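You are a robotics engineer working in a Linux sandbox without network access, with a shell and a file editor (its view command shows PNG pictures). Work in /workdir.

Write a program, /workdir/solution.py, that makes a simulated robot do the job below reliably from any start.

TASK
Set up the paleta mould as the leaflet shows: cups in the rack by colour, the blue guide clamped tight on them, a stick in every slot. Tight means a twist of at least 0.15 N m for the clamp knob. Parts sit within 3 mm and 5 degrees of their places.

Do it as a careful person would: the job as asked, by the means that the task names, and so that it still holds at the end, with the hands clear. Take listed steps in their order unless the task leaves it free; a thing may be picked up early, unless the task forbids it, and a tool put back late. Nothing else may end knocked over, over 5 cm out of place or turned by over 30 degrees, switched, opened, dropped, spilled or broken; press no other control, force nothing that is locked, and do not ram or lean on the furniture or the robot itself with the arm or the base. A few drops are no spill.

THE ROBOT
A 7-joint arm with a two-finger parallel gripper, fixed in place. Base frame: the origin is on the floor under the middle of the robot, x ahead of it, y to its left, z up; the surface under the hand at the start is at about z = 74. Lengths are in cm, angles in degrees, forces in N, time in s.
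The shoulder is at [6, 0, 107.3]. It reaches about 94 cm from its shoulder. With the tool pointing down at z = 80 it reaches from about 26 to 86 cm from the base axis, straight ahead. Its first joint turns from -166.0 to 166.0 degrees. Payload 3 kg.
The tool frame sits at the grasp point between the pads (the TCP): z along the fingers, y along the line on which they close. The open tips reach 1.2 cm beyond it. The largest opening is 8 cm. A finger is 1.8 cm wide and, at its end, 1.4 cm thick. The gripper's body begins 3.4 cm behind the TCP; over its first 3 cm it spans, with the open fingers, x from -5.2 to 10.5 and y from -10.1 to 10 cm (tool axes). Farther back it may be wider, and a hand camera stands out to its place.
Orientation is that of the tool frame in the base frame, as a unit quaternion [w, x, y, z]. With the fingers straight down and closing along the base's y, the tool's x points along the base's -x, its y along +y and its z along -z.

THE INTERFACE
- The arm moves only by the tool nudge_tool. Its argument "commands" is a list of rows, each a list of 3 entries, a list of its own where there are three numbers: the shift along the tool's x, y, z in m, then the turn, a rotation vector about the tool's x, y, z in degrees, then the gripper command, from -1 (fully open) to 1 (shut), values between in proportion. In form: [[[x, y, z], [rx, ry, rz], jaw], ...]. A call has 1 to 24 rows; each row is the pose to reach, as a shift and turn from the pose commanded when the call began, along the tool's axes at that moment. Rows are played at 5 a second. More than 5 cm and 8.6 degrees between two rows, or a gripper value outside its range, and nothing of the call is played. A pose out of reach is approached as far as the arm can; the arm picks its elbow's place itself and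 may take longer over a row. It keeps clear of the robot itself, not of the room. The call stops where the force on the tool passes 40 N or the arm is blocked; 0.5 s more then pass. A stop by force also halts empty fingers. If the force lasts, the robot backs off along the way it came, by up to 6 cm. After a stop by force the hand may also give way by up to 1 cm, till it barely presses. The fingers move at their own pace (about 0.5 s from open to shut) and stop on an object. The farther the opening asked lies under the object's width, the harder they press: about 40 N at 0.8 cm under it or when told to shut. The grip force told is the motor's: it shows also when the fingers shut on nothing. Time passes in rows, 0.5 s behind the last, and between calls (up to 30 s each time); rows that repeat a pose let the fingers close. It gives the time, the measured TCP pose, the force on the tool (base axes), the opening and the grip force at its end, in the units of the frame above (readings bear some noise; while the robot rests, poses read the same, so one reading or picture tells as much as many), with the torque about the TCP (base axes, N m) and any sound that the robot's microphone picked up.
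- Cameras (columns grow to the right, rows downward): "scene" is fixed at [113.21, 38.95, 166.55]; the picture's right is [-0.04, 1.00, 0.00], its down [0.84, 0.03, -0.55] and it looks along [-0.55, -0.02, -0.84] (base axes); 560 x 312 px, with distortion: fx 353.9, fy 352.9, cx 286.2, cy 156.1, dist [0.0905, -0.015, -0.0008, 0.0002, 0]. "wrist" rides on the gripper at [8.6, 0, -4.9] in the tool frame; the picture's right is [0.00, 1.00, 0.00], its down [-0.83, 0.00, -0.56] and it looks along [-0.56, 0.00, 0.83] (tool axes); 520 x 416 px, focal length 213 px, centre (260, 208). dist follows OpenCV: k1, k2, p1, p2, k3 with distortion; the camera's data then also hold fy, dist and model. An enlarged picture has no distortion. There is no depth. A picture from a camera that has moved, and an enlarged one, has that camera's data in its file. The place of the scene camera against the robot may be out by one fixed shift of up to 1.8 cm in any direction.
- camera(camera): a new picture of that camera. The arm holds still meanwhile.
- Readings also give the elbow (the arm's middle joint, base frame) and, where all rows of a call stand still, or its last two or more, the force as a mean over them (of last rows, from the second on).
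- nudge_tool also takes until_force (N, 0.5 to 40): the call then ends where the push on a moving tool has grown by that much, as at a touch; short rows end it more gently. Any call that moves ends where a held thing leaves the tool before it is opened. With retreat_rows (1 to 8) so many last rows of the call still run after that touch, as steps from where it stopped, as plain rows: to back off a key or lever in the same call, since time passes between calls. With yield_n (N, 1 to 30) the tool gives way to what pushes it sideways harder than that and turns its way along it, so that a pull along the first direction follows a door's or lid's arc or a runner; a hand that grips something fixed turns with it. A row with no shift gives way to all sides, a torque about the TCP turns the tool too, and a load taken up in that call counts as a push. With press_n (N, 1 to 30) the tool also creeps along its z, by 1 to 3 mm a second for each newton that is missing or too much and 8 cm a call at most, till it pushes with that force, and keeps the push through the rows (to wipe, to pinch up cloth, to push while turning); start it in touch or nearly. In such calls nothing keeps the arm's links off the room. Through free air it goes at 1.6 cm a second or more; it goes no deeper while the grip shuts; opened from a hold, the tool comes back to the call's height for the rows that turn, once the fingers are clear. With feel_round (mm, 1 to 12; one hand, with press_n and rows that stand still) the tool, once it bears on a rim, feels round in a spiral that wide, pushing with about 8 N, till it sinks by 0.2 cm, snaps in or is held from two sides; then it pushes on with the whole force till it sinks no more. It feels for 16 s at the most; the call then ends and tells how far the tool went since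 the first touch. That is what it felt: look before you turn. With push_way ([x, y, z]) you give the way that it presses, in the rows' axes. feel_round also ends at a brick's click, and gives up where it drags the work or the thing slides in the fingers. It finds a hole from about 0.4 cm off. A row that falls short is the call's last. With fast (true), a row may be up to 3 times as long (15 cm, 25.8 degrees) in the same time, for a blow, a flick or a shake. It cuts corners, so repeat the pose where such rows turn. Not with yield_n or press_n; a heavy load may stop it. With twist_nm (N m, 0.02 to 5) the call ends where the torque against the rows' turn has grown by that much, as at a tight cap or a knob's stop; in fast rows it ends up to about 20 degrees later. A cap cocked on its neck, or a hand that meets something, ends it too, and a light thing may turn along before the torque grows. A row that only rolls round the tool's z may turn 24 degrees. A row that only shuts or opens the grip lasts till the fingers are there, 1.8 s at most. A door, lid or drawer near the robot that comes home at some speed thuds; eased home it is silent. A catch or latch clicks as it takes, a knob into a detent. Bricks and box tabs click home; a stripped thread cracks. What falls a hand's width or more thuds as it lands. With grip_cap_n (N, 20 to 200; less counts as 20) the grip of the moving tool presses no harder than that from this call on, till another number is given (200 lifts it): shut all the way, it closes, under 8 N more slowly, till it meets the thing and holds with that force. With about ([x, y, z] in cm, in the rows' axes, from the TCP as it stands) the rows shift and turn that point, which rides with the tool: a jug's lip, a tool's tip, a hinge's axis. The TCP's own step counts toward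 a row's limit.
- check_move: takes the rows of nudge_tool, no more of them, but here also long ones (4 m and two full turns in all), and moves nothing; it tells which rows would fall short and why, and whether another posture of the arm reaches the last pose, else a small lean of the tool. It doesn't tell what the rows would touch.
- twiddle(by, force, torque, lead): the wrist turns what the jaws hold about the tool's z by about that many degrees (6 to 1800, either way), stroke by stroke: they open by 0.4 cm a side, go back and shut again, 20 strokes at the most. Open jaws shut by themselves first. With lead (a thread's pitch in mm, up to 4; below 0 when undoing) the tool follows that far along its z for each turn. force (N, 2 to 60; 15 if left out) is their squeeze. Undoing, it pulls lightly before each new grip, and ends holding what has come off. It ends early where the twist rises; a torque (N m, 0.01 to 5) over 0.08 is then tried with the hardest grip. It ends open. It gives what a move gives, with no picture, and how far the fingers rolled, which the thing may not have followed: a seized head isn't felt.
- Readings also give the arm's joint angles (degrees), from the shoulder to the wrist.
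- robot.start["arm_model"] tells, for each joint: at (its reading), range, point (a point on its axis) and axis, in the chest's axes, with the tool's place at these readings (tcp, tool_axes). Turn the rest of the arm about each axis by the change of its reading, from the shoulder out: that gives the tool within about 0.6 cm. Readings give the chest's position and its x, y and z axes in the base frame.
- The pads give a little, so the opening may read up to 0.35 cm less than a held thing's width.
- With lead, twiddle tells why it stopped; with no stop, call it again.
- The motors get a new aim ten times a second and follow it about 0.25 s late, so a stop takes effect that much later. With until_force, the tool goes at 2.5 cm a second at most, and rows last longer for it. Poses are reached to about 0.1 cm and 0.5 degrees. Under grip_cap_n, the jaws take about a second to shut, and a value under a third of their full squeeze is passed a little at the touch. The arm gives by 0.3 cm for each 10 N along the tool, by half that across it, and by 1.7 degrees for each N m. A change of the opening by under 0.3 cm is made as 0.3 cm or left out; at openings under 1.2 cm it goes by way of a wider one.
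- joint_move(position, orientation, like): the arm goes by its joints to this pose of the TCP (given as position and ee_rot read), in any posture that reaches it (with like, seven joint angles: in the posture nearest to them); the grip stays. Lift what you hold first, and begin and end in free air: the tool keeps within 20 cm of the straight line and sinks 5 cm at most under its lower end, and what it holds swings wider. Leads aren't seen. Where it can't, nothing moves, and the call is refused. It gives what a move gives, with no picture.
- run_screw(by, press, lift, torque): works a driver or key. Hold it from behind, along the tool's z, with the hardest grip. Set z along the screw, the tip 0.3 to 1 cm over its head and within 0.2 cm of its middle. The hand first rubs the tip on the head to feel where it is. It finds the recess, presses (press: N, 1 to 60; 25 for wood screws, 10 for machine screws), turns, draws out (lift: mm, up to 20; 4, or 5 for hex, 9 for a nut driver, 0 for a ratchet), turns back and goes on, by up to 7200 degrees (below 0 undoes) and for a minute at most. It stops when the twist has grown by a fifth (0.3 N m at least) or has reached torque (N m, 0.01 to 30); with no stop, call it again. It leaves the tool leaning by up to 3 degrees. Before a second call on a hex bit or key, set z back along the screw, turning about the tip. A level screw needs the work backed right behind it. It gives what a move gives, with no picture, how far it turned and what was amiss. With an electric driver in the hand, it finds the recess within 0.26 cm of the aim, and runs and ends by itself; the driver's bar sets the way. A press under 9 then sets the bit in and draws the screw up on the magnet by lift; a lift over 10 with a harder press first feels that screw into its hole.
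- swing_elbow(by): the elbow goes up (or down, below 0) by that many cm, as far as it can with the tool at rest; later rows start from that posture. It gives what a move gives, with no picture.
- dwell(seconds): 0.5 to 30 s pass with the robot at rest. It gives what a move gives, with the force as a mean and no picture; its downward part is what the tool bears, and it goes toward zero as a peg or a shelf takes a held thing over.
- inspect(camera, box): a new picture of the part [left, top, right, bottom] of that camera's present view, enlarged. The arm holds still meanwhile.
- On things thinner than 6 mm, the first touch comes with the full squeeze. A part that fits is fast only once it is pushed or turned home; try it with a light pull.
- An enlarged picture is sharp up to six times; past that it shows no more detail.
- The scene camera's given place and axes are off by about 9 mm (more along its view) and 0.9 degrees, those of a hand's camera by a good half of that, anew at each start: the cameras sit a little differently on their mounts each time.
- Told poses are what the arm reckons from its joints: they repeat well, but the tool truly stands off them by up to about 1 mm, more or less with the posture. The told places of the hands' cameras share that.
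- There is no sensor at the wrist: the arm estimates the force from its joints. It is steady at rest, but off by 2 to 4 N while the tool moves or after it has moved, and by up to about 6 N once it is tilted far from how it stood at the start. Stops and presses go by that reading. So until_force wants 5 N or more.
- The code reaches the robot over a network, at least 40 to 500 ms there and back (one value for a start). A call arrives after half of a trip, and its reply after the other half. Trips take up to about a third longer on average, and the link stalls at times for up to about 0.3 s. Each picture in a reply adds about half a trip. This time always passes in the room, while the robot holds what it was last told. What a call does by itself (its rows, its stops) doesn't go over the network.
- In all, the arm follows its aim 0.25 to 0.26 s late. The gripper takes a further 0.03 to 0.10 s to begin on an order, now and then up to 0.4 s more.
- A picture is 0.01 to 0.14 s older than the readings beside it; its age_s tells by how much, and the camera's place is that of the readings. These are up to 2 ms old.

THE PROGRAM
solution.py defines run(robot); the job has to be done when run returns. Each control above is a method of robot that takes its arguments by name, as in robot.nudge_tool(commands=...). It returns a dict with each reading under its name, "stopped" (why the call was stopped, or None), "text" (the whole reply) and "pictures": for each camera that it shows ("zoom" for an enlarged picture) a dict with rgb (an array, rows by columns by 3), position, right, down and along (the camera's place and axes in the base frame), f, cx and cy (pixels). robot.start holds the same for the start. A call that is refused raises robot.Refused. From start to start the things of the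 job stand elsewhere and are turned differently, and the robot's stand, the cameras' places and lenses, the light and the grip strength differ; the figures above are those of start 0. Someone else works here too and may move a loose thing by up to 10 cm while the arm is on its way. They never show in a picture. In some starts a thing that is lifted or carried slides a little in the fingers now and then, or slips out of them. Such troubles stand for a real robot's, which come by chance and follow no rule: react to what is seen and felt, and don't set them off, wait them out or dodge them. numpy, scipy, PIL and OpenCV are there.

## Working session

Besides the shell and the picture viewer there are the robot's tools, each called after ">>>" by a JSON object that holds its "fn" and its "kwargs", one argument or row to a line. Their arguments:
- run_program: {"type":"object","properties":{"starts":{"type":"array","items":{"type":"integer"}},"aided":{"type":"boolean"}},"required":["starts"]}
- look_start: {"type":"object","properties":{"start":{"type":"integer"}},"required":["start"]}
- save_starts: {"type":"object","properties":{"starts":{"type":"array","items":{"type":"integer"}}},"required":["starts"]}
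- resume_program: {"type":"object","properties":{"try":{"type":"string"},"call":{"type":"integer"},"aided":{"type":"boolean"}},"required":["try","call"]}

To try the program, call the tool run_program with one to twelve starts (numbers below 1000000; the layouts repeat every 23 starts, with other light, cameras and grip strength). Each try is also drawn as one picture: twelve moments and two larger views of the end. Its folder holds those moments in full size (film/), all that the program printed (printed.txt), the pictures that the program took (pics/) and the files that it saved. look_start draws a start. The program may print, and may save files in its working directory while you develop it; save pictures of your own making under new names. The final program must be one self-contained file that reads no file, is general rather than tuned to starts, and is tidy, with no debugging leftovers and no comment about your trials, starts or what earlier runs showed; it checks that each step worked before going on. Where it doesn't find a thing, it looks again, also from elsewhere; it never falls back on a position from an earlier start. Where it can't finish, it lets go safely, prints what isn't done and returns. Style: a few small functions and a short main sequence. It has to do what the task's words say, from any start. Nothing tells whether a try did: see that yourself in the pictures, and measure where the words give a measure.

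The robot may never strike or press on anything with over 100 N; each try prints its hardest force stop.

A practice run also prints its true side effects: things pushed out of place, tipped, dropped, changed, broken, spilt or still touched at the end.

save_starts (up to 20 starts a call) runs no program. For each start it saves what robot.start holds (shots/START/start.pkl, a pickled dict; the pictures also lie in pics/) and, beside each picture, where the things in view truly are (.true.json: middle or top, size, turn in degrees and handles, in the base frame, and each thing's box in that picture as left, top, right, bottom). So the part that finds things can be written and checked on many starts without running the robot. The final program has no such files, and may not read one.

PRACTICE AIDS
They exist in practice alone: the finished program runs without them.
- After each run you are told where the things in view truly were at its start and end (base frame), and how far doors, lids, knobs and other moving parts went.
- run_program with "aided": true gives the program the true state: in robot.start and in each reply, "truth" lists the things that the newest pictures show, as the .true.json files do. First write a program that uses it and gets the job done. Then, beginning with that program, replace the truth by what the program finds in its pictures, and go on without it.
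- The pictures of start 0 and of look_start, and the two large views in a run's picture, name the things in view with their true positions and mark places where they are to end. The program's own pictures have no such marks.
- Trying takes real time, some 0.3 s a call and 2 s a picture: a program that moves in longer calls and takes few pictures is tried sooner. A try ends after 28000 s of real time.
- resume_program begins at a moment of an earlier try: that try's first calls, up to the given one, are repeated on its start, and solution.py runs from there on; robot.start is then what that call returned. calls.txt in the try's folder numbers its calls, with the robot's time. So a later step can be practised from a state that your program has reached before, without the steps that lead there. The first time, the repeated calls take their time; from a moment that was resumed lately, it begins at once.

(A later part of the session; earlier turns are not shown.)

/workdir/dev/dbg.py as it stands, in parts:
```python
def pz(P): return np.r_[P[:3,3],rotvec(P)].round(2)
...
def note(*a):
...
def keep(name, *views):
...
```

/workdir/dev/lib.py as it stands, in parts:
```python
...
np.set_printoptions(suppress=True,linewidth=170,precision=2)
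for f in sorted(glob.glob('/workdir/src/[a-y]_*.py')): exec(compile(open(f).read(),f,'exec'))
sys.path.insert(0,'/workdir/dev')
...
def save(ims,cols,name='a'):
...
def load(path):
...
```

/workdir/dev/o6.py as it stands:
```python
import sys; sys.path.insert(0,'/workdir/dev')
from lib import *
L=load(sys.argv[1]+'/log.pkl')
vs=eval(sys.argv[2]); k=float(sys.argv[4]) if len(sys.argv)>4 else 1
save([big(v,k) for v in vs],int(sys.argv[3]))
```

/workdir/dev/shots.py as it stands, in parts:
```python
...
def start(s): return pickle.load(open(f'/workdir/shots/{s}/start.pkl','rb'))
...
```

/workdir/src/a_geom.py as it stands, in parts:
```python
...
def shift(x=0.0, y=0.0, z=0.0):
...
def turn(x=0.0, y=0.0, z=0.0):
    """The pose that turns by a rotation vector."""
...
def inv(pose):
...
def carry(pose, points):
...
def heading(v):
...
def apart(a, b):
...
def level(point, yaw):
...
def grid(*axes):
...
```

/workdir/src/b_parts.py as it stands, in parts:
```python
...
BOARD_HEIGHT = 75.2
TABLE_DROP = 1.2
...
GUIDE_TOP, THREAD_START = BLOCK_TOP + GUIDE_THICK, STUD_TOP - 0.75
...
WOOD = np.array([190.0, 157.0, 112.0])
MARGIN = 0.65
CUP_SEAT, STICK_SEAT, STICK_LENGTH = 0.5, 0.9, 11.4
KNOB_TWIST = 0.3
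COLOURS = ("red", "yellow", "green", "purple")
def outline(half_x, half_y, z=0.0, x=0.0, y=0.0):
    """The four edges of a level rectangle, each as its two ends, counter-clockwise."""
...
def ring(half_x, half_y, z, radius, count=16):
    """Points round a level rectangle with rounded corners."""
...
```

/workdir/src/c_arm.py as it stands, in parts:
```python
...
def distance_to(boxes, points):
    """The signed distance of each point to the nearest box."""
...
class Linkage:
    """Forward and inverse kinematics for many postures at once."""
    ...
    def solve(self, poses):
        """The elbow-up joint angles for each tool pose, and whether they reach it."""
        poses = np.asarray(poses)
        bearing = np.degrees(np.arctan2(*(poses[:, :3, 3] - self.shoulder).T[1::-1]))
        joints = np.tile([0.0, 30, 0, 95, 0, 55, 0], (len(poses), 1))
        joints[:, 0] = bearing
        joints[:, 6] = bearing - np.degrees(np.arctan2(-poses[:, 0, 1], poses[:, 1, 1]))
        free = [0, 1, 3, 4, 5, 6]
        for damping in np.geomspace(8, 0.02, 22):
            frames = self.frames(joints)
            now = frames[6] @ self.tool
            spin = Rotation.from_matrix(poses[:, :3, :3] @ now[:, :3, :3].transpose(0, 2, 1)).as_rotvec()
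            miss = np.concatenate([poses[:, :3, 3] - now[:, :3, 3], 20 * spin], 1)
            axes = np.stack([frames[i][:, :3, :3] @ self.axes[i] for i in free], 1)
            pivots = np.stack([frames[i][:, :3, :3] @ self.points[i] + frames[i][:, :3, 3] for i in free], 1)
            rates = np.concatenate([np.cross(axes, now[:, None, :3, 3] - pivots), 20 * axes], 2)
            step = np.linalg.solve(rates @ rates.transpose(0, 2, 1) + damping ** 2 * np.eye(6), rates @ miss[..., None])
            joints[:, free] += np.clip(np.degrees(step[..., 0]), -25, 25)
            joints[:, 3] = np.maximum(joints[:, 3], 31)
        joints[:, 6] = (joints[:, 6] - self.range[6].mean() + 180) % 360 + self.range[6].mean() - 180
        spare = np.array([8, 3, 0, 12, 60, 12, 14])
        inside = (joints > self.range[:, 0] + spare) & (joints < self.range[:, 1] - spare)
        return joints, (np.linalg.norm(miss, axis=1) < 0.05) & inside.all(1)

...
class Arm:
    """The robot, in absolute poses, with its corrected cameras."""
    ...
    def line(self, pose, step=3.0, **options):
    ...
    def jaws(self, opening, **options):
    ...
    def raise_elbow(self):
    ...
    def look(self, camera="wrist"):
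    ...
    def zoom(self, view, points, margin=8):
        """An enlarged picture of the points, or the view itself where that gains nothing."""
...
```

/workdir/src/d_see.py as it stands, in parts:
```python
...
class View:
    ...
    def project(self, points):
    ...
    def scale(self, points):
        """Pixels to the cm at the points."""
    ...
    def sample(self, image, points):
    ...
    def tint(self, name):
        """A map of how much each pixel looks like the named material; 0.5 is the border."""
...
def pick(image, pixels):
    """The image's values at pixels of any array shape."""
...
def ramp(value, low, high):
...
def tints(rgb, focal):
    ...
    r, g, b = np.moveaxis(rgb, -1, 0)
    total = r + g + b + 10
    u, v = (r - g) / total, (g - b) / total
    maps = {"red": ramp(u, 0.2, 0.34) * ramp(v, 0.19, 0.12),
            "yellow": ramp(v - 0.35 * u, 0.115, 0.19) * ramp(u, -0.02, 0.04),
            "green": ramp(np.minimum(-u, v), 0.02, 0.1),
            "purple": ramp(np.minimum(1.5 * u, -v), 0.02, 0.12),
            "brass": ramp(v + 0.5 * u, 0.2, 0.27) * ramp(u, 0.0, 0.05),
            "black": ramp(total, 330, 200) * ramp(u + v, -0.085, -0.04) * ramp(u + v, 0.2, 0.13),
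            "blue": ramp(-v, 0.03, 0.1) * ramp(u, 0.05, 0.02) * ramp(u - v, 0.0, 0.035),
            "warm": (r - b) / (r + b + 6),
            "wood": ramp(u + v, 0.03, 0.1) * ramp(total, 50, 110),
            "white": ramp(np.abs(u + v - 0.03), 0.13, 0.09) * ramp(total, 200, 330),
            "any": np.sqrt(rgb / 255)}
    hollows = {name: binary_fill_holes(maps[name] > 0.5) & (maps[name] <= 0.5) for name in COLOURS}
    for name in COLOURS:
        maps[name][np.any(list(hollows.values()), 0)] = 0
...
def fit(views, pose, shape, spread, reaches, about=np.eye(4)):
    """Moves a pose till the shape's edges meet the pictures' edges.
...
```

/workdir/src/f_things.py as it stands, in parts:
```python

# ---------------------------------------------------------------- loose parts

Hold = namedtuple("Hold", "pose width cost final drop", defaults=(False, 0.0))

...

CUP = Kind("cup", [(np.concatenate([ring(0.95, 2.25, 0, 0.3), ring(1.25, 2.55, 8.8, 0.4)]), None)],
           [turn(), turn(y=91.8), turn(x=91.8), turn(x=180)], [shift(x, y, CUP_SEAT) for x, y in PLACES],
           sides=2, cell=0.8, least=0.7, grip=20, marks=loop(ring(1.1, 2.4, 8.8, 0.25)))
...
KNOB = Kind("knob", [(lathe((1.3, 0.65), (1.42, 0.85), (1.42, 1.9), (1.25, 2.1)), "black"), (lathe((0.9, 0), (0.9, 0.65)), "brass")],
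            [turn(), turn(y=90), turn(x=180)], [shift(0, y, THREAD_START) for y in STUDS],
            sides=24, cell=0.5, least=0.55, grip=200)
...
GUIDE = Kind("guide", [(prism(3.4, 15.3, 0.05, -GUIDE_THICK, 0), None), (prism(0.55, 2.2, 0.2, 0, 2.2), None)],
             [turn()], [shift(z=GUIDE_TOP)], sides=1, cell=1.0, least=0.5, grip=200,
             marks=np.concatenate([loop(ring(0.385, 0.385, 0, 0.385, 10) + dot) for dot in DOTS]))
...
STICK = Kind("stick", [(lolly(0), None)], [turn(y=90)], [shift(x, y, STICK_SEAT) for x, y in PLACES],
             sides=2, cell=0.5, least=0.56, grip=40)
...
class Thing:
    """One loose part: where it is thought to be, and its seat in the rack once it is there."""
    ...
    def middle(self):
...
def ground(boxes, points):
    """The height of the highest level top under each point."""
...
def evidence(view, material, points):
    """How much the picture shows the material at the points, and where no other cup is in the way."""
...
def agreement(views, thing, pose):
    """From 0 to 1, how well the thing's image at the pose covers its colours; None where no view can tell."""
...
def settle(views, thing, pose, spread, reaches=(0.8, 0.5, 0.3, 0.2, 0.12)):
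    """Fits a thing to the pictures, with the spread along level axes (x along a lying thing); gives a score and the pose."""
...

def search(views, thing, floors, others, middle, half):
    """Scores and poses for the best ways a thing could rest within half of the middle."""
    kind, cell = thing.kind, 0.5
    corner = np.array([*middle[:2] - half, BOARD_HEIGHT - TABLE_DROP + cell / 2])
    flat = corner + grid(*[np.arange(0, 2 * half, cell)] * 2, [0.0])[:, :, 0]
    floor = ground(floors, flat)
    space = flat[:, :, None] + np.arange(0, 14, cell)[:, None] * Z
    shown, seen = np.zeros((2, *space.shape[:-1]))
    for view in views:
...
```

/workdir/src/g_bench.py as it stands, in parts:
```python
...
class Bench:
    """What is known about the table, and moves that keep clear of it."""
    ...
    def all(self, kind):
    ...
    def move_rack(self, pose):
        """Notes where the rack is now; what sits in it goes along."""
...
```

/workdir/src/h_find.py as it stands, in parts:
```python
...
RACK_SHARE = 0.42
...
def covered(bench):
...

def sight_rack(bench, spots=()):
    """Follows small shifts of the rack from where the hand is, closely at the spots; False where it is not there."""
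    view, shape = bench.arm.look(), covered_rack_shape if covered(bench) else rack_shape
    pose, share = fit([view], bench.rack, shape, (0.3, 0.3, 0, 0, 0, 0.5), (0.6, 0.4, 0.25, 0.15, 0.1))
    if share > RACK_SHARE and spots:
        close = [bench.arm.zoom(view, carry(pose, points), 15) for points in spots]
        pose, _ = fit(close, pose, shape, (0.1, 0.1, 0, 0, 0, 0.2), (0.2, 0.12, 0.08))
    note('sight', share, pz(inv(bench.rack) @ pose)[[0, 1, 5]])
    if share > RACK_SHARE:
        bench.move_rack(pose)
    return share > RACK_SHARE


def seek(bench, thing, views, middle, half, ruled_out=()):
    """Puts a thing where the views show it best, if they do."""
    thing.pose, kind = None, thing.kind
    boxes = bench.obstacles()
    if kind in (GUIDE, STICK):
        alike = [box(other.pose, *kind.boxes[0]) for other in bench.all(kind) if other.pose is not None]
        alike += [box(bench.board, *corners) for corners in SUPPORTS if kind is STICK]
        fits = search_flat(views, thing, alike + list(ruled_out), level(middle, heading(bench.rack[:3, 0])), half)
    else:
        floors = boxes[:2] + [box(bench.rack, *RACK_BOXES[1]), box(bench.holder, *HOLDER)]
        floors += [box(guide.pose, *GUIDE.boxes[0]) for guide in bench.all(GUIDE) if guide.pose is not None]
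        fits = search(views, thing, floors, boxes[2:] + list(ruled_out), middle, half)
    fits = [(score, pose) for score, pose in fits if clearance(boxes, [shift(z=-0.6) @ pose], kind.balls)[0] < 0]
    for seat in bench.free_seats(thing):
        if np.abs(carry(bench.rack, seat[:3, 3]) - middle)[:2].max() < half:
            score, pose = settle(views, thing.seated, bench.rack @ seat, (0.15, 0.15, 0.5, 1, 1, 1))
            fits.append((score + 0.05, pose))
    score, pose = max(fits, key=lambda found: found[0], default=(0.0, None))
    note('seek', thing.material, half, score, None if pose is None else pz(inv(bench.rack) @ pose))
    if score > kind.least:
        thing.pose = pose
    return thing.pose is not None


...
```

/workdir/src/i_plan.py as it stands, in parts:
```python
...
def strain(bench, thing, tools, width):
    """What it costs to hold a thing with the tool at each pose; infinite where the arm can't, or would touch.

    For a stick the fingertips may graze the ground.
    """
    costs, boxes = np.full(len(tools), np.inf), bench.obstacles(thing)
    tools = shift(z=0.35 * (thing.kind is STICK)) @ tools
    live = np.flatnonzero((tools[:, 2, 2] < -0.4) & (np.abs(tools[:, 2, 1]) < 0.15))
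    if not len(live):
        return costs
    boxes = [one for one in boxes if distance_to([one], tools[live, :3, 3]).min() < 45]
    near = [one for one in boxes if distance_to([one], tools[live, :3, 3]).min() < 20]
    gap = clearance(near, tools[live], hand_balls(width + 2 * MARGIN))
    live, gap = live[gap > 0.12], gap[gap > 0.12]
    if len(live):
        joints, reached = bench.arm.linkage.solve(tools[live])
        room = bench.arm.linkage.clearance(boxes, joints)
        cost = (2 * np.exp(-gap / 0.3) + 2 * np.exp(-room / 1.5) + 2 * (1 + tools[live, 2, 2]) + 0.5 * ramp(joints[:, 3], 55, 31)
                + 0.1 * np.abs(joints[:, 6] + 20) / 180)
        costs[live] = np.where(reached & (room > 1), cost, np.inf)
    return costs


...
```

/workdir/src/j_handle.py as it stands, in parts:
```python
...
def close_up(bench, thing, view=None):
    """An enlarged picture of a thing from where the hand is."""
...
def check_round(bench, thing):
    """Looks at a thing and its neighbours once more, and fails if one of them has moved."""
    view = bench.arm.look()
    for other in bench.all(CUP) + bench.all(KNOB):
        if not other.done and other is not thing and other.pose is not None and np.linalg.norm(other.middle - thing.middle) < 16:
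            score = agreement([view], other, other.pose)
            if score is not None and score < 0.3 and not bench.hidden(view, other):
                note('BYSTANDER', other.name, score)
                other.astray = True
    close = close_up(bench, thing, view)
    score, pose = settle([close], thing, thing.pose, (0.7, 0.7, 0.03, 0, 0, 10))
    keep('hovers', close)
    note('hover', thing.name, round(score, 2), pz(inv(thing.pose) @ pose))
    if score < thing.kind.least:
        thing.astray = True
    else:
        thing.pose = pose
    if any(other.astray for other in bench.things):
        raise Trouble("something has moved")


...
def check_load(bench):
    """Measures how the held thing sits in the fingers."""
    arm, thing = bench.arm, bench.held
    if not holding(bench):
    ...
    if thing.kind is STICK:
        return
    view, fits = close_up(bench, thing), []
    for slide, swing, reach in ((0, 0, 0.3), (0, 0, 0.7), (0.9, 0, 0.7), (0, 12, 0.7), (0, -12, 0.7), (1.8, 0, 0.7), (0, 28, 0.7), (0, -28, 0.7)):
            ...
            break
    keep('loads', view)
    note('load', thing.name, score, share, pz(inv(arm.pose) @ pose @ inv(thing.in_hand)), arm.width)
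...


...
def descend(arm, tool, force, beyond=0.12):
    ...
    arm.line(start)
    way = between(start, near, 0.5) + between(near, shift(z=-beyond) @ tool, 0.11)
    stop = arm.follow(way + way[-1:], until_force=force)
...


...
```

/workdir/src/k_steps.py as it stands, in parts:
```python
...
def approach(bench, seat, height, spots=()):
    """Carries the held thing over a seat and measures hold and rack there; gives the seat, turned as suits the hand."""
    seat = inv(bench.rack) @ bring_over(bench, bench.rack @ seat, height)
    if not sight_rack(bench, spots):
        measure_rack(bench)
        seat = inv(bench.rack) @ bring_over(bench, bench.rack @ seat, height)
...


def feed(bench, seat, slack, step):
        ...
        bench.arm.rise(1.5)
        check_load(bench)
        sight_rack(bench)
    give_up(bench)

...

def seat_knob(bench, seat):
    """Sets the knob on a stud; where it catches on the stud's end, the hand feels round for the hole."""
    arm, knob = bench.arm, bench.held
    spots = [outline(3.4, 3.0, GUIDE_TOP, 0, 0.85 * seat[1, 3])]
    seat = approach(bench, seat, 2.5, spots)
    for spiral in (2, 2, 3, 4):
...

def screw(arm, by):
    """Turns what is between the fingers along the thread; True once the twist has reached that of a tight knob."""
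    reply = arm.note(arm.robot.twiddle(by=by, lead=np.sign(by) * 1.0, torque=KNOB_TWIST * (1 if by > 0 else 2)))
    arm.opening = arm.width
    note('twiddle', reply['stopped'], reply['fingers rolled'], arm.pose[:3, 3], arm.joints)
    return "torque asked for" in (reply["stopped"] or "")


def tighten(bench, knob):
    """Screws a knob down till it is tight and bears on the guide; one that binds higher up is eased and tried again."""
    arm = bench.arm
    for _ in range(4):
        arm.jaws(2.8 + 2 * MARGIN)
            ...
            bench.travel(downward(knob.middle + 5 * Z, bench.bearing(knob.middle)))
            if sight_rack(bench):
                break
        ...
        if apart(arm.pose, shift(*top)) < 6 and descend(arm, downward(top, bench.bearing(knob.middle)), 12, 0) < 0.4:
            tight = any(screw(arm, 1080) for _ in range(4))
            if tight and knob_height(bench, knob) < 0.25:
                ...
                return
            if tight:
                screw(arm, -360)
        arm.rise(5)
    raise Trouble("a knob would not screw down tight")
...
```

```bash
cd /workdir && ls runs/028_start14/film; grep -h "robot's body" runs/*/out.txt | cut -c1-330 | tail -8; python3 -c "
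import pickle;S=pickle.load(open('shots/14/start.pkl','rb'));print({k:v for k,v in S.items() if k not in('pictures','text')})"
```

```text
00_0s.png
01_41s.png
02_93s.png
03_153s.png
04_242s.png
05_348s.png
06_545s.png
07_709s.png
08_875s.png
09_1130s.png
10_1372s.png
11_1624s.png
[515]   ! nudge_tool t=1210.0 stopped in row 3: the arm was blocked (arm near the robot's body); the commanded pose is now the measured one {"joints allow a turn about the tool's z of": [0.0, -180.0], 'stops so far': 1, 'stopped in row 3': "the arm was blocked (arm near the robot's body); the commanded pose is now the measured o
[824]   ! nudge_tool t=1310.6 None {'out of reach, approached as far as the arm can': "row 1 (row 1: the arm would meet the robot's body; short by 2.5 cm and 0.0 degrees)"} [20.22, 56.97, 87.35] [132.2, 41.6, -59.5, 116.7, 48.8, 49.9, 119.0] 2.86
[826]   ! nudge_tool t=1312.8 None {'out of reach, approached as far as the arm can': "row 1 (row 1: the arm would meet the robot's body; short by 2.0 cm and 0.0 degrees)"} [20.22, 56.97, 87.35] [132.2, 41.6, -59.5, 116.7, 48.8, 49.9, 119.0] 4.06
{'stopped': None, 't': 0.0, 'position': [-3.91, 40.84, 106.43], 'ee_rot': [0.0, 0.0, 1.0, 0.0], 'force': [0.0, 0.0, 0.0], 'wrist_torque': [0.0, 0.0, 0.0], 'width': 8.0, 'grip_force': 0.0, 'joint angles': [65.6, -26.6, 35.4, 141.9, 17.2, 61.4, 89.7], 'elbow': [-1.7, -5.52, 138.6], 'chest position': [0.0, -0.0, 107.28], 'chest axes': [[1.0, 0.0004, 0.0], [-0.0004, 1.0, 0.0], [0.0, 0.0, 1.0]], 'arm_model': {'at': [65.63, -26.65, 35.43, 141.9, 17.23, 61.43, 89.67], 'range': [[-164.0, 164.0], [-99.0, 99.0], [-164.0, 164.0], [6.0, 174.0], [-164.0, 164.0], [-33.0, 179.0], [-209.0, 119.0]], 'point': [[6.0, 0.0, 0.0], [6.0, 0.0, 0.0], [0.15, -12.91, 28.24], [-1.73, -5.46, 31.26], [-3.94, 32.05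, 19.83], [-3.94, 32.05, 19.83], [-3.89, 40.85, 9.13]], 'axis': [[0.0, 0.0, 1.0], [-0.9109, 0.4127, 0.0], [-0.1851, -0.4085, 0.8938], [-0.956, -0.1358, -0.26], [0.0052, 0.8784, -0.4779], [-1.0, 0.006, 0.0001], [-0.0001, 0.0003, -1.0]], 'slides': [False, False, False, False, False, False, False], 'tcp': [-3.89, 40.86, -0.87], 'tool_axes': [[-1.0, 0.0003, 0.0001], [0.0003, 1.0, 0.0003], [-0.0001, 0.0003, -1.0]]}}
```

View /workdir/runs/028_start14/film.png

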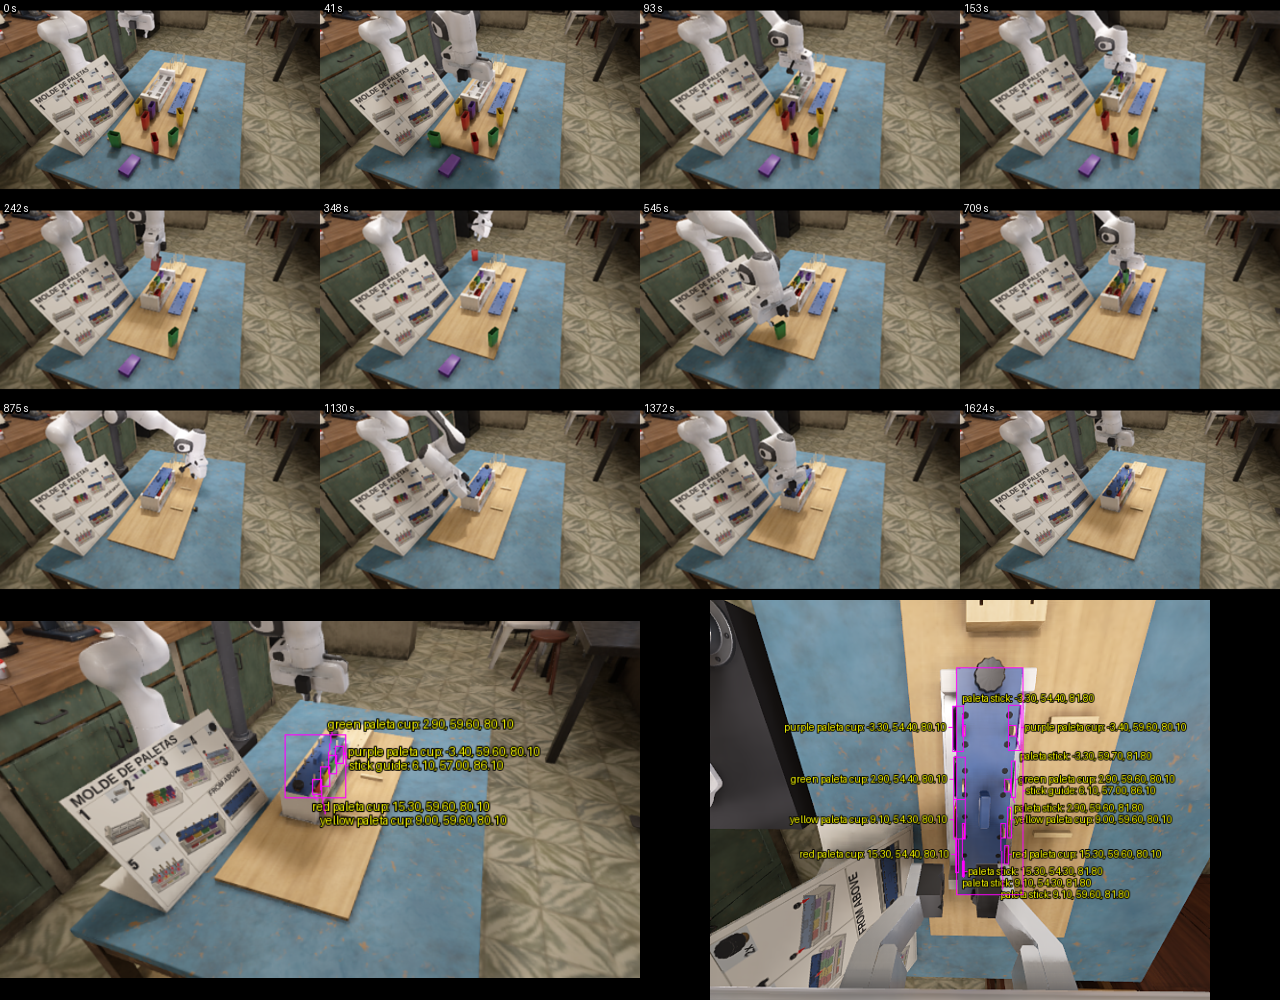

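```bash
cd /workdir && grep -h "robot's body" runs/021_start10/out.txt | rev | cut -c1-130 | rev; sed -n '/^\[50[89]\]/,/^\[516\]/p' runs/021_start10/out.txt | cut -c1-200; python3 - <<'E'
import pickle,numpy as np
L=pickle.load(open('runs/028_start14/log.pkl','rb'))
for j in L['joints']:
    if 818<=j[0]<=832: print(j)
E
```

```text
[508]   ! nudge_tool t=1197.4 None {"joints allow a turn about the tool's z of": [230.0, -120.0]} [9.12, 59.52, 90.79] 1.54
[509]   ! camera t=0.0 None {'taken': ''} None None
[510]   ! inspect t=0.0 None {'3.01 times; it has an f, cx and cy of its own': ''} None None
[510] plan stick 1.25 [-0.55 31.9  -0.03 -0.16 -1.64 -0.81] hold [   0.      0.3    11.1  -127.28  127.28    0.  ] 0.2 stop [-2.6  3.1  0.9  0.   0.  -0. ]
[511]   ! nudge_tool t=1200.4 None {"joints allow a turn about the tool's z of": [230.0, -120.0]} [9.13, 59.53, 90.78] 1.54
[512]   ! nudge_tool t=1204.6 None {"joints allow a turn about the tool's z of": [0.0, -180.0]} [-26.21, 56.24, 89.97] 1.54
[513]   ! nudge_tool t=1206.5 None {"joints allow a turn about the tool's z of": [0.0, -180.0]} [-26.34, 56.08, 89.99] 1.54
[514]   ! nudge_tool t=1207.9 None {"joints allow a turn about the tool's z of": [0.0, -180.0]} [-26.28, 56.21, 89.09] 1.54
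[515]   ! nudge_tool t=1210.0 stopped in row 3: the arm was blocked (arm near the robot's body); the commanded pose is now the measured one {"joints allow a turn about the tool's z of": [0.0, -180.0],
[515] TROUBLE the fingers met something at the stick [  -0.84   32.25   11.76 -125.89  127.5    -1.77] 1.54
[516]   ! nudge_tool t=1211.8 None {"joints allow a turn about the tool's z of": [0.0, -180.0], 'stops so far': 1} [-26.29, 56.2, 86.94] 2.84
(818, 'nudge_tool', 1144.7, [20.26, 56.96, 91.59], [72.3, 18.1, 3.8, 119.0, -1.6, 42.8, 1.2], [10.89, 17.02, 134.8], 4.04)
(819, 'nudge_tool', 1148.1, [20.32, 56.81, 87.64], [72.2, 22.3, 3.7, 119.4, -2.6, 38.6, 1.9], [11.5, 18.81, 133.41], 4.04)
(820, 'twiddle', 1209.7, [20.21, 56.98, 87.39], [78.5, 22.6, -2.6, 119.5, 2.8, 37.7, 118.2], [10.3, 19.32, 133.31], 4.15)
(821, 'twiddle', 1273.6, [20.22, 56.98, 87.36], [132.2, 41.6, -59.5, 116.7, 48.7, 49.9, 118.7], [-4.89, 22.6, 128.19], 4.14)
(822, 'twiddle', 1291.6, [20.22, 56.97, 87.35], [132.2, 41.6, -59.5, 116.7, 48.8, 49.9, 119.1], [-4.89, 22.6, 128.19], 2.83)
(823, 'twiddle', 1309.3, [20.22, 56.97, 87.35], [132.2, 41.6, -59.5, 116.7, 48.8, 49.9, 119.0], [-4.89, 22.6, 128.19], 2.83)
(824, 'nudge_tool', 1310.6, [20.22, 56.97, 87.35], [132.2, 41.6, -59.5, 116.7, 48.8, 49.9, 119.0], [-4.89, 22.6, 128.19], 2.86)
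(825, 'nudge_tool', 1312.0, [20.23, 56.96, 87.34], [132.2, 41.6, -59.5, 116.7, 48.8, 49.9, 119.0], [-4.89, 22.6, 128.19], 4.06)
(826, 'nudge_tool', 1312.8, [20.22, 56.97, 87.35], [132.2, 41.6, -59.5, 116.7, 48.8, 49.9, 119.0], [-4.89, 22.6, 128.19], 4.06)
(827, 'nudge_tool', 1318.2, [20.19, 56.98, 91.94], [112.2, 22.3, -37.5, 118.2, 19.0, 45.4, -7.0], [3.79, 18.58, 134.1], 4.06)
(828, 'nudge_tool', 1318.9, [20.14, 56.9, 91.93], [111.1, 21.9, -36.3, 118.4, 18.2, 45.2, -12.1], [4.09, 18.51, 134.21], 4.06)
(829, 'swing_elbow', 1320.0, [20.12, 56.91, 91.95], [99.7, 19.4, -24.3, 118.7, 11.4, 44.1, -7.4], [6.4, 17.9, 134.61], 4.06)
(831, 'nudge_tool', 1321.2, [20.33, 56.97, 91.63], [99.3, 19.9, -24.2, 118.5, 11.7, 43.8, -8.3], [6.39, 18.1, 134.51], 4.06)
(832, 'nudge_tool', 1324.5, [20.24, 56.97, 87.57], [97.6, 24.2, -21.9, 119.0, 14.1, 39.2, -9.8], [6.4, 20.21, 133.0], 4.06)bash: rev: command not found
bash: rev: command not found
```

```bash
cd /workdir && sed -n '1,16p;70,80p;159,166p;189,199p' runs/028_start20/out.txt | cut -c1-240
```

```text
[27] board [51.69 36.   75.2   0.    0.   44.99] rack [-0.07  0.08  0.    0.    0.   -0.09] 0.66 skew [-0.1   0.42  1.06  0.01  0.   -0.05] leaflet [-15.39 -28.59  -1.2    0.     0.    -1.04] holder [ 2.42 29.7   0.    0.    0.   -0.13]
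[27] guide [13.97  0.02  1.89  0.    0.    0.1 ]
[27] seek red 32 0.92 [ -3.09 -28.19  -0.04   0.     0.    -4.16]
[27] seek yellow 32 0.93 [ 11.08 -19.46  -0.03   0.     0.     0.01]
[27] seek green 32 0.94 [ -9.35 -35.24  -0.06   0.     0.    86.16]
[27] seek purple 32 0.91 [  3.2  -38.01  -0.08   0.     0.   -88.9 ]
[27] seek red 32 0.91 [ 16.29 -31.89  -0.03   0.     0.    86.86]
[27] seek yellow 32 0.92 [ -7.68 -21.03  -0.04   0.     0.    -0.32]
[27] seek green 32 0.88 [ 15.79 -26.84  -0.05   0.     0.    59.03]
[27] seek purple 32 0.91 [  3.53 -19.45  -0.04   0.     0.    -1.24]
[27] seek knob 32 0.85 [ 15.33  41.39  -1.21   0.     0.   -41.23]
[27] seek knob 32 0.31 [ 12.5  -21.99   1.41  53.46  78.01 -53.46]
[42] seek knob 62 0.53 [-20.93 -40.62   0.21 -84.86  57.68  84.86]
[59] seek knob 62 0.56 [ 25.9   26.27   0.9  164.34 -73.43  -0.  ]
[69] seek knob 7 0.8 [ 25.89  26.29   0.82 167.38 -66.21  -0.  ]
[69] CHECKPOINT survey
[228] seated yellow cup True 0.91 [ 0.02 -0.   -0.2  -0.05 -0.18 -0.31]
[228] plan green cup 0.98 [ 15.82 -26.77  -0.05   0.     0.    59.06] hold [  -0.     -0.12    8.39 -120.95  120.95   12.71] 2.5 stop [-2.6  3.1  0.5  0.   0.  -0. ]
[234] hover green cup 0.95 [-0.08 -0.11 -0.03  0.    0.   -0.02]
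[236] lower False [ 0.03  0.   -0.02 -0.28 -0.06 -0.14] [-1.4 -1.1 -1. ]
[237] grip 2.46 [ 0.03  0.   -0.03 -0.14  0.06  0.19]
[240] load green cup 0.97 0.74 [-0.13  0.04  0.2   0.82 -0.63  0.07] 2.46
[241]   ! nudge_tool t=398.9 stopped in row 5: the held thing left the tool; the commanded pose is now the measured one {} [81.48, 28.24, 96.83] [23.2, 48.4, -3.8, 63.9, 1.4, 56.1, 6.5] 1.27
[241] TROUBLE a move was stopped: stopped in row 5: the held thing left the tool; the commanded pose is now the measured one [ 15.72 -26.53  21.63  45.22 162.33  -4.94] 1.27
[250] seek green 7 0.92 [ 11.97 -25.56   2.15  54.26 -84.12 -88.25]
[250] seek green 20 0.94 [ 12.23 -25.65   2.63  57.58 -87.78 -85.06]
[259] seek green 7 0.95 [ 11.96 -25.56   2.69  57.6  -87.76 -85.04]
[460] knob height -0.09 0.3
[471] seek knob 7 0.8 [ 26.03  26.04   0.8  168.83 -62.43  -0.  ]
[471] plan knob 4.42 [ 26.03  26.04   0.8  168.83 -62.43  -0.  ] hold [ -0.02  -0.1    0.21  32.5   28.05 -94.4 ] 2.84 stop True
[472] TROUBLE no clear way for the arm [ 22.44  17.37  14.73 -94.86 141.05  10.26] 4.16
[473] plan knob 4.42 [ 26.03  26.04   0.8  168.83 -62.43  -0.  ] hold [ -0.02  -0.1    0.21  32.5   28.05 -94.4 ] 2.84 stop True
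[474] TROUBLE no clear way for the arm [ 22.39  17.36  18.75 -94.86 141.05  10.26] 4.16
[474] plan knob 4.42 [ 26.03  26.04   0.8  168.83 -62.43  -0.  ] hold [ -0.02  -0.1    0.21  32.5   28.05 -94.4 ] 2.84 stop True
[475] TROUBLE no clear way for the arm [ 22.39  17.36  18.75 -94.86 141.05  10.26] 4.16
[486] Traceback (most recent call last):
  File "solution.py", line 1731, in debug_run
    job(bench)
    ~~~^^^^^^^
  File "solution.py", line 1768, in job
    if not all(t.done for t in bench.all(KNOB)): clamp_guide(bench)
                                                 ~~~~~~~~~~~^^^^^^^
  File "solution.py", line 1634, in clamp_guide
    install(bench, knob, seat_knob)
    ~~~~~~~^^^^^^^^^^^^^^^^^^^^^^^^
  File "solution.py", line 1503, in install
```

```bash
cd /workdir && cat > dev/ed.py <<'E'
def sub(f,a,b):
    f='/workdir/src/'+f+'.py'; s=open(f).read(); assert a in s,(f,a); open(f,'w').write(s.replace(a,b,1))
def between(f,a,z,b):
    f='/workdir/src/'+f+'.py'; s=open(f).read(); i=s.index(a); j=s.index(z,i+1) if z else len(s); open(f,'w').write(s[:i]+b+s[j:])
E
python3 - <<'E'
import sys; sys.path.insert(0,'dev')
from ed import *
sub('j_handle','''    if score < thing.kind.least:
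        thing.astray = True
    else:
        thing.pose = pose
''','''    if score > thing.kind.least + 0.15:
        thing.pose = pose
    elif score < thing.kind.least - 0.2 or apart(pose, thing.pose) > 0.5:
        thing.astray = True
''')
between('j_handle','    view, fits = close_up(bench, thing), []',"    keep('loads'",'''    view, fits, pads = close_up(bench, thing), [], level(arm.pose[:3, 3], heading(arm.pose[:3, 1]) - 90)
    slips = ((0, 0, 0.3), (0, 0, 0.7), (0.9, 0, 0.7), (0, 12, 0.7), (0, -12, 0.7), (1.8, 0, 0.7), (0, 28, 0.7), (0, -28, 0.7))
    for sideways, (slide, swing, reach) in itertools.product((0.5 * (thing.kind is GUIDE), 0.5), slips):
        guess = shift(z=-slide) @ arm.pose @ turn(y=swing) @ thing.in_hand
        pose, share = fit([view], guess, thing.shape, (sideways, 0.03, 0.5, 1, 6, 1), (reach, 0.35, 0.22, 0.15, 0.1), inv(guess) @ pads)
        fits.append((share - 0.2 * sideways, agreement([view], thing, pose) or 0.0, pose))
        share, score, pose = max(fits, key=lambda found: found[0] + 0.4 * found[1])
        if len(fits) > 1 and score > thing.kind.least and share > 0.4:
            break
''')
sub('j_handle','between(start, near, 0.5)','between(start, near, 0.3)')
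between('h_find','def sight_rack','def seek','''def sight_rack(bench, spots=()):
    """Whether the rack is still in its place, as seen from where the hand is; measures it closely at the spots."""
    view, shape = bench.arm.look(), covered_rack_shape if covered(bench) else rack_shape
    pose, share = fit([view], bench.rack, shape, (0.3, 0.3, 0, 0, 0, 0.5), (0.6, 0.4, 0.25, 0.15, 0.1))
    note('sight', share, pz(inv(bench.rack) @ pose)[[0, 1, 5]])
    if share < RACK_SHARE - 0.07 or apart(pose, bench.rack) > 0.4:
        return False
    if spots:
        close = [bench.arm.zoom(view, carry(bench.rack, points), 15) for points in spots]
        pose, _ = fit(close, bench.rack, shape, (0.15, 0.15, 0, 0, 0, 0.3), (0.3, 0.2, 0.12, 0.08))
        note('close', pz(inv(bench.rack) @ pose)[[0, 1, 5]])
        bench.move_rack(pose)
    return True


''')
sub('k_steps','''        check_load(bench)
        sight_rack(bench)
    give_up''','''        check_load(bench)
    give_up''')
sub('k_steps','''def seat_knob(bench, seat):''','''def round_stud(seat):
    """The guide's end at a knob's seat, as a spot to look at."""
    return [outline(3.4, 3.0, GUIDE_TOP, 0, 0.85 * seat[1, 3])]


def seat_knob(bench, seat):''')
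sub('k_steps','''    spots = [outline(3.4, 3.0, GUIDE_TOP, 0, 0.85 * seat[1, 3])]
    seat = approach(bench, seat, 2.5, spots)''','''    seat = approach(bench, seat, 2.5, round_stud(seat))''')
sub('k_steps','sight_rack(bench, spots)\n    give_up','sight_rack(bench, round_stud(seat))\n    give_up')
sub('k_steps','''            if sight_rack(bench):''','''            if sight_rack(bench, round_stud(knob.seat)):''')
between('k_steps','def screw','def tighten','''def screw(arm, by):
    """Turns what is between the fingers along the thread and rolls the open hand back; True once the twist is that of a tight knob."""
    start = arm.pose
    reply = arm.note(arm.robot.twiddle(by=by, lead=np.sign(by) * 1.0, torque=KNOB_TWIST * (1 if by > 0 else 2)))
    note('twiddle', reply['stopped'], reply['fingers rolled'], reply['t'], arm.pose[:3, 3], arm.joints)
    arm.jaws(2.8 + 2 * MARGIN)
    arm.line(shift(z=arm.pose[2, 3] - start[2, 3]) @ start)
    arm.raise_elbow()
    return "torque asked for" in (reply["stopped"] or "")


''')
sub('k_steps','any(screw(arm, 1080) for _ in range(4))','any(screw(arm, 540) for _ in range(8))')
sub('k_steps','''            if tight:
                screw(arm, -360)
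''','''            for _ in range(3 * tight):
                screw(arm, -120)
''')
sub('i_plan','+ 0.1 * np.abs(joints[:, 6] + 20) / 180)','+ ramp(np.abs(joints[:, 6] + 45), 100, 150))')
sub('c_arm','[8, 3, 0, 12, 60, 12, 14]','[8, 3, 0, 12, 60, 12, 20]')
sub('f_things','ring(0.95, 2.25, 0, 0.3), ring(1.25, 2.55, 8.8, 0.4)','ring(0.93, 2.25, 0, 0.3), ring(1.23, 2.55, 8.8, 0.4)')
E
python3 dev/o6.py runs/028_start20 "L['wide'][3:6]+L['located'][:3]" 3 0.8
```

```text
(no output)
```

View /workdir/v/a.png

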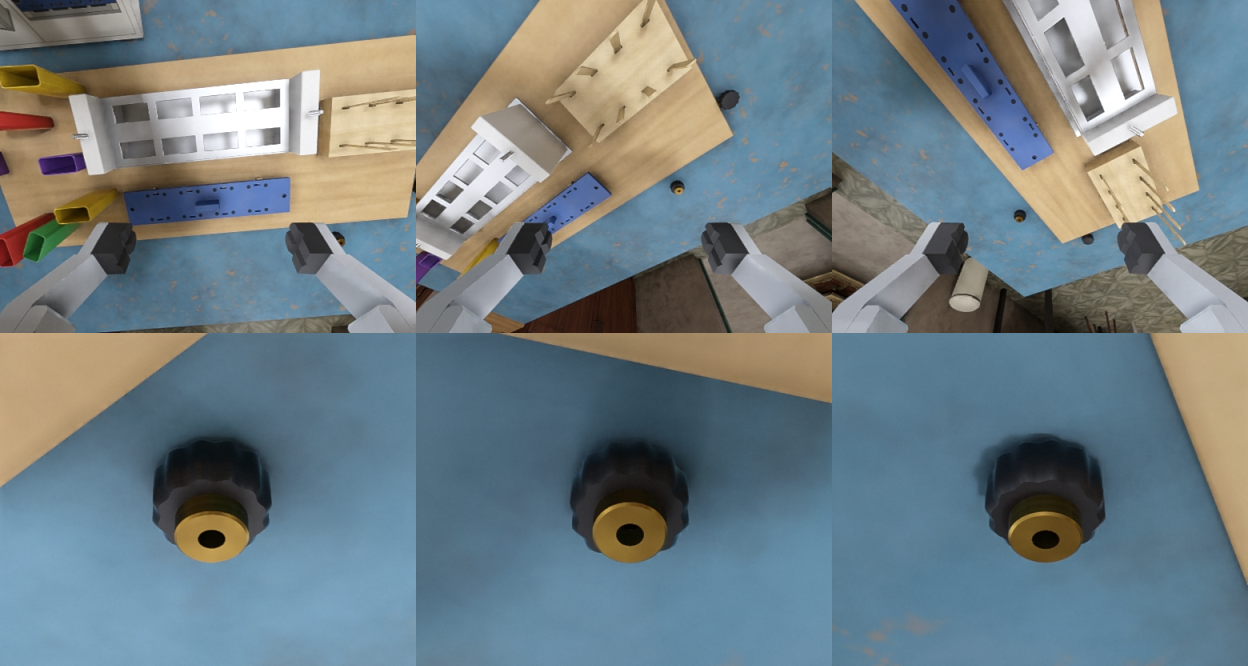

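```bash
cd /workdir && cat > dev/o35.py <<'E'
import sys,re; sys.path.insert(0,'/workdir/dev')
from lib import *
import lib
K={k.name:k for k in (CUP,KNOB,GUIDE,STICK)}
def bench_cp(run,name):
    D=pickle.load(open(f'runs/{run}/{name}.cp','rb'))
    arm=Arm.__new__(Arm); arm.__dict__.update(D['arm']); arm.linkage=Linkage(D['start'])
    b=Bench.__new__(Bench); b.__dict__.update(D['bench']); b.arm,b.held,b.hold,b.things=arm,None,None,[]
    b.board=D['bench'].get('board',b.rack)
    for d in D['things']:
        t=Thing(K[d['kind']],d['material']); old=d.pop('done',None); t.__dict__.update(d,kind=K[d['kind']]); b.things.append(t)
        if old: t.seat=min(t.kind.seats,key=lambda s:apart(b.rack@s,t.pose))
    return b
if __name__=='__main__':
  lib.note=lambda *a:print('   ',*[round(x,2) if isinstance(x,float) else x for x in a])
  for run in sys.argv[1:]:
    b=bench_cp(run,'survey'); L=load(f'runs/{run}/log.pkl'); print(run)
    knobs=b.all(KNOB)
    for k in knobs: k.pose=None
    for k in knobs+[Thing(KNOB,'knob')]: seek(b,k,L['wide'][-9:-3],carry(b.board,(15,18,0)),32)
E
python3 dev/o35.py 028_start12 028_start14 028_start20; python3 - <<'E'
import sys; sys.path.insert(0,'dev')
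from ed import *
sub('d_see','ramp(u + v, -0.085, -0.04)','ramp(u + v + 9 / total, -0.06, -0.015)')
E
python3 dev/o35.py 028_start12 028_start14 028_start20
```

```text
028_start12
    seek knob 32 0.8 [19.91 19.72  0.02  0.    0.    1.88]
    seek knob 32 0.7 [  24.49   26.38    0.21  114.69   23.25 -114.69]
    seek knob 32 0.68 [48.13 44.41 -1.2   0.    0.   -0.45]
028_start14
    seek knob 32 0.77 [ 16.47  19.87  -0.    -0.    -0.   -97.4 ]
    seek knob 32 0.68 [22.6  -6.    0.12  5.33 89.89 -5.33]
    seek knob 32 0.61 [ -2.61  -7.82   6.19   0.     0.   -89.89]
028_start20
    seek knob 32 0.85 [ 15.33  41.39  -1.21   0.     0.   -41.23]
    seek knob 32 0.31 [ 12.5  -21.99   1.41  53.46  78.01 -53.46]
    seek knob 32 0.31 [ 12.5  -21.99   1.41  53.46  78.01 -53.46]
028_start12
    seek knob 32 0.8 [19.91 19.72  0.02  0.    0.    1.83]
    seek knob 32 0.73 [  24.49   26.39    0.21  114.33   23.8  -114.33]
    seek knob 32 0.7 [48.09 48.03 -1.19  0.    0.   -4.27]
028_start14
    seek knob 32 0.77 [ 16.47  19.87  -0.    -0.    -0.   -97.4 ]
    seek knob 32 0.65 [22.6  -6.01  0.11  5.3  89.89 -5.3 ]
    seek knob 32 0.61 [-13.23 -11.14   0.22  -1.8   89.99   1.8 ]
028_start20
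    seek knob 32 0.87 [ 15.33  41.39  -1.21   0.     0.   -42.09]
    seek knob 32 0.33 [ 24.93  24.47   0.16 -54.91  77.32  54.91]
    seek knob 32 0.33 [ 24.93  24.47   0.16 -54.91  77.32  54.91]
```

```bash
cd /workdir && cat > dev/o36.py <<'E'
import sys,re; sys.path.insert(0,'/workdir/dev')
from o35 import *
run=sys.argv[1]; b=bench_cp(run,'survey'); L=load(f'runs/{run}/log.pkl'); k=b.all(KNOB)[int(sys.argv[2])]
if len(sys.argv)>3: k.pose=b.rack@eval(sys.argv[3])
ims=[]
for v in L['wide'][-9:-3]+L['located'][:2]:
    a=agreement([v],k,k.pose); c=v.project(k.middle); s=v.scale(k.middle)
    if a is None: continue
    P=c+grid(*[np.linspace(-3*s,3*s,200)]*2)[...,::-1]
    rgb=pick(np.float32(v.rgb),P); t=np.stack([pick(v.tint('black'),P),pick(v.tint('brass'),P),0*P[...,0]],-1)*255
    ims.append(np.uint8(np.vstack([rgb,t]))); print(round(a,2),round(s,1),(pick(np.float32(v.rgb),v.project(carry(k.pose,(0,0,1.6))[None]))*v.arm.gain['wrist']).round())
save(ims,len(ims))
E
python3 dev/o36.py 028_start20 1
```

```text
0.73 4.5 [[39. 36. 35.]]
0.6 3.8 [[39. 38. 37.]]
0.8 6.1 [[35. 28. 20.]]
0.72 5.6 [[26. 18.  4.]]
0.69 5.1 [[32. 26. 17.]]
0.83 50.5 [[29. 24. 20.]]
0.9 50.5 [[26. 18.  5.]]
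```

View /workdir/v/a.png

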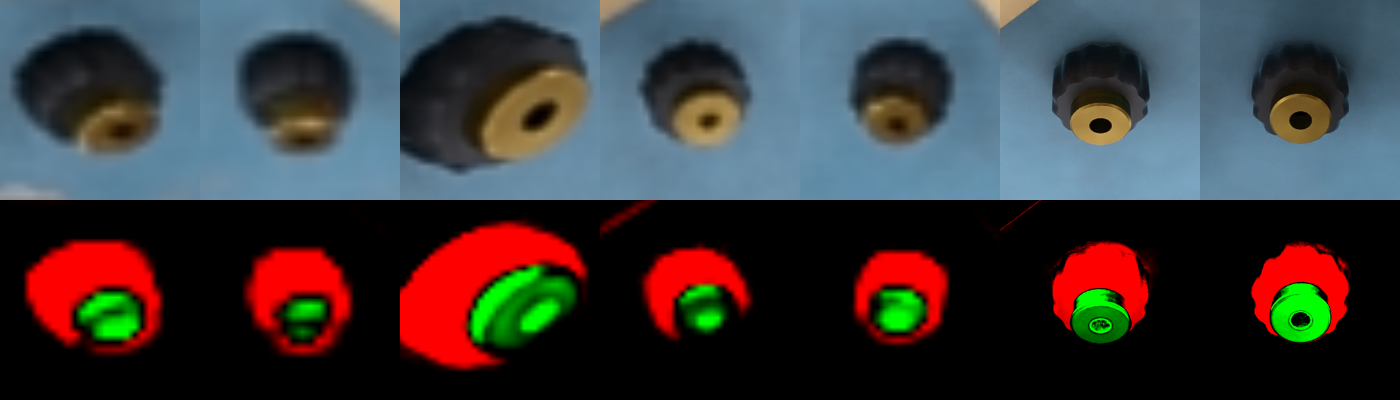

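```bash
cd /workdir && python3 - <<'E'
import sys; sys.path.insert(0,'dev')
from ed import *
between('f_things','def search(views','\n\n# ------' if 0 else None,'''def carve(views, material, space, floor, others):
    """For each point of space, how surely all views show the material there."""
    shown, seen = np.zeros((2, *space.shape[:-1]))
    for view in views:
        value, open_ = evidence(view, material, space)
        shown, seen = shown + value * open_, seen + open_
    filled = (shown / np.maximum(seen, 2)) ** 3 * (space[..., 2] > floor[..., None])
    busy = filled > 0.05
    filled[busy] *= distance_to(others, space[busy]) > 0.5
    return filled


def lay_out(kind, filled, corner, spots):
    """For each way to rest and each yaw, how well the part fills the carved space at the best spot, and that pose."""
    for rest in kind.rests:
        for yaw in np.arange(0, 360 / kind.sides if abs(rest[2, 2]) > 0.9 else 360, 30):
            scores = 0
            for points, sign in ((kind.inside, 1), (kind.shell[::3], -1)):
                cells = np.round((spots[:, None] + carry(turn(z=yaw) @ rest, points) - corner) / CELL).astype(int)
                scores = scores + sign * filled[tuple(np.moveaxis(np.clip(cells, 0, np.array(filled.shape) - 1), -1, 0))].mean(-1)
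            yield scores.max(), level(spots[scores.argmax()], yaw) @ rest


def search(views, thing, floors, others, middle, half):
    """Scores and poses for the best ways a thing could rest within half of the middle."""
    corner = np.array([*middle[:2] - half, BOARD_HEIGHT - TABLE_DROP + CELL / 2])
    flat = corner + grid(*[np.arange(0, 2 * half, CELL)] * 2, [0.0])[:, :, 0]
    floor = ground(floors, flat)
    space = flat[:, :, None] + np.arange(0, 14, CELL)[:, None] * Z
    filled = carve(views, thing.material, space, floor, others) * (floor > 0)[..., None]
    heap = (filled * (space[..., 2] < floor[..., None] + thing.kind.high.max() + 0.5)).sum(2)
    heap = cv2.GaussianBlur(heap, (0, 0), 2) - cv2.GaussianBlur(heap, (0, 0), 7)
    peaks, guesses = np.argwhere((heap == cv2.dilate(heap, np.ones((9, 9)))) & (heap > 0.1)), []
    for peak in peaks[np.argsort(-heap[tuple(peaks.T)])[:10]]:
        cells = tuple(np.clip(peak + grid(*[np.arange(-5, 6)] * 2).reshape(-1, 2), 0, len(flat) - 1).T)
        ways = sorted(lay_out(thing.kind, filled, corner, np.column_stack([flat[cells][:, :2], floor[cells]])), key=lambda way: -way[0])
        guesses += [(score * 0.93 ** rank, pose) for rank, (score, pose) in enumerate(ways)]
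    guesses.sort(key=lambda guess: -guess[0])
    fits = [settle(views, thing, pose, (1, 1, 0.05, 0, 0, 20)) for score, pose in guesses[:20] if score > 0.25 * guesses[0][0]]
    fits.sort(key=lambda found: -found[0])
    leaning = [settle(views, thing, pose, (1, 1, 1, 20, 20, 20), (1.2, 1.2, 0.8, 0.8, 0.5, 0.3, 0.2, 0.12)) for _, pose in fits[:4]]
    return fits + [(score - 0.06, pose) for score, pose in leaning]
''')
sub('b_parts','MARGIN = 0.65\n','MARGIN = 0.65\nCELL = 0.5\n')
E
time python3 dev/o35.py 028_start12 028_start14 028_start20
```

```text
028_start12
    seek knob 32 0.8 [19.91 19.72  0.02  0.    0.    1.83]
    seek knob 32 0.73 [  24.49   26.39    0.21  114.33   23.8  -114.33]
    seek knob 32 0.68 [48.13 44.42 -1.2   0.    0.    0.3 ]
028_start14
    seek knob 32 0.77 [ 16.47  19.87  -0.    -0.    -0.   -97.4 ]
    seek knob 32 0.65 [22.6  -6.01  0.11  5.3  89.89 -5.3 ]
    seek knob 32 0.61 [-13.23 -11.14   0.22  -1.8   89.99   1.8 ]
028_start20
    seek knob 32 0.87 [ 15.33  41.39  -1.21   0.     0.   -42.09]
    seek knob 32 0.73 [ 15.93  40.53  -0.72 -53.76  29.33 115.31]
    seek knob 32 0.57 [-3.72 -8.03  6.45 -5.43 71.29 -1.03]
real	0m26.197s
user	0m26.079s
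sys	0m0.564s
```

```bash
cd /workdir && cat > dev/o37.py <<'E'
import sys,re; sys.path.insert(0,'/workdir/dev')
from o35 import *
run='028_start20'; b=bench_cp(run,'survey'); L=load(f'runs/{run}/log.pkl'); k=b.all(KNOB)[1]; P=k.pose; k.pose=None
print(pz(inv(b.rack)@P))
pts=carry(P,KNOB.inside); V=L['wide'][-9:-3]
for v in V:
    val,op=evidence(v,'knob',pts); print(op.mean().round(2),(val*op).mean().round(2),v.sample(v.tint('cup'),pts).mean().round(2))
old=lib.settle
def st(views,thing,pose,*a):
    s,p=old(views,thing,pose,*a); print(pz(inv(b.rack)@pose)[:3],round(pose[2,2]),'->',round(s,2),pz(inv(b.rack)@p)[:3]); return s,p
lib.settle=st
seek(b,k,V,carry(b.board,(15,18,0)),32)
E
python3 dev/o37.py
```

```text
[ 25.89  26.29   0.82 167.38 -66.21  -0.  ]
1.0 0.79 0.19
1.0 0.72 0.08
1.0 0.75 0.18
0.06 0.06 0.07
1.0 0.64 0.16
1.0 0.75 0.14
[ 14.32 -21.7    1.41] 0 -> 0.21 [ 14.4  -21.75   1.4 ]
[ 14.36 -22.99   1.41] 0 -> 0.03 [ 14.54 -23.05   1.41]
[23.92 25.46  0.21] 0 -> 0.29 [24.17 25.27  0.15]
[ 13.07 -21.7    1.41] 0 -> 0.31 [ 12.5  -21.99   1.41]
[24.19 24.99  0.21] 0 -> 0.3 [24.34 25.06  0.13]
[ 13.43 -24.09   1.41] 0 -> 0.07 [ 13.89 -24.32   1.41]
[24.66 24.72  0.21] 0 -> 0.33 [24.93 24.47  0.16]
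[ 15.14 -22.33   1.41] 0 -> 0.12 [ 15.78 -22.41   1.41]
[14.93 38.5   1.41] 0 -> 0.5 [14.92 39.1   1.39]
[23.92 26.71  0.21] 0 -> 0.33 [24.01 26.33  0.14]
[ 14.35 -21.74   1.41] 0 -> 0.08 [ 14.68 -21.83   1.41]
[13.64 39.78  1.41] 0 -> 0.46 [13.75 39.45  1.4 ]
[26.03 25.35  0.21] 0 -> 0.52 [26.35 25.43  0.17]
[ 13.26 -24.09   1.41] 0 -> 0.01 [ 13.36 -24.4    1.41]
[15.4  38.77  1.41] 0 -> 0.53 [15.86 39.34  1.4 ]
[25.01 27.1   0.21] 0 -> 0.56 [25.68 27.02  0.15]
[-1.23 -6.91  7.61] 0 -> 0.51 [-1.07 -6.89  7.55]
[ 12.33 -22.99   1.41] 0 -> 0.25 [ 12.26 -22.43   1.41]
[45.75 31.82  0.21] 0 -> 0.47 [46.91 33.14  0.22]
[25.2  24.72  0.21] 0 -> 0.34 [25.06 24.4   0.15]
[25.68 27.02  0.15] 0 -> 0.61 [26.78 27.1  -0.94]
[15.86 39.34  1.4 ] 0 -> 0.79 [15.93 40.53 -0.72]
[26.35 25.43  0.17] 0 -> 0.61 [27.19 26.55 -0.67]
[-1.07 -6.89  7.55] 0 -> 0.53 [-1.13 -7.58  7.29]
[-0.   14.2  10.75] 1 -> 0.02 [ 0.05 14.2  10.88]
seek knob 32 0.7282825212679425 [ 15.93  40.53  -0.72 -53.76  29.33 115.31]
```

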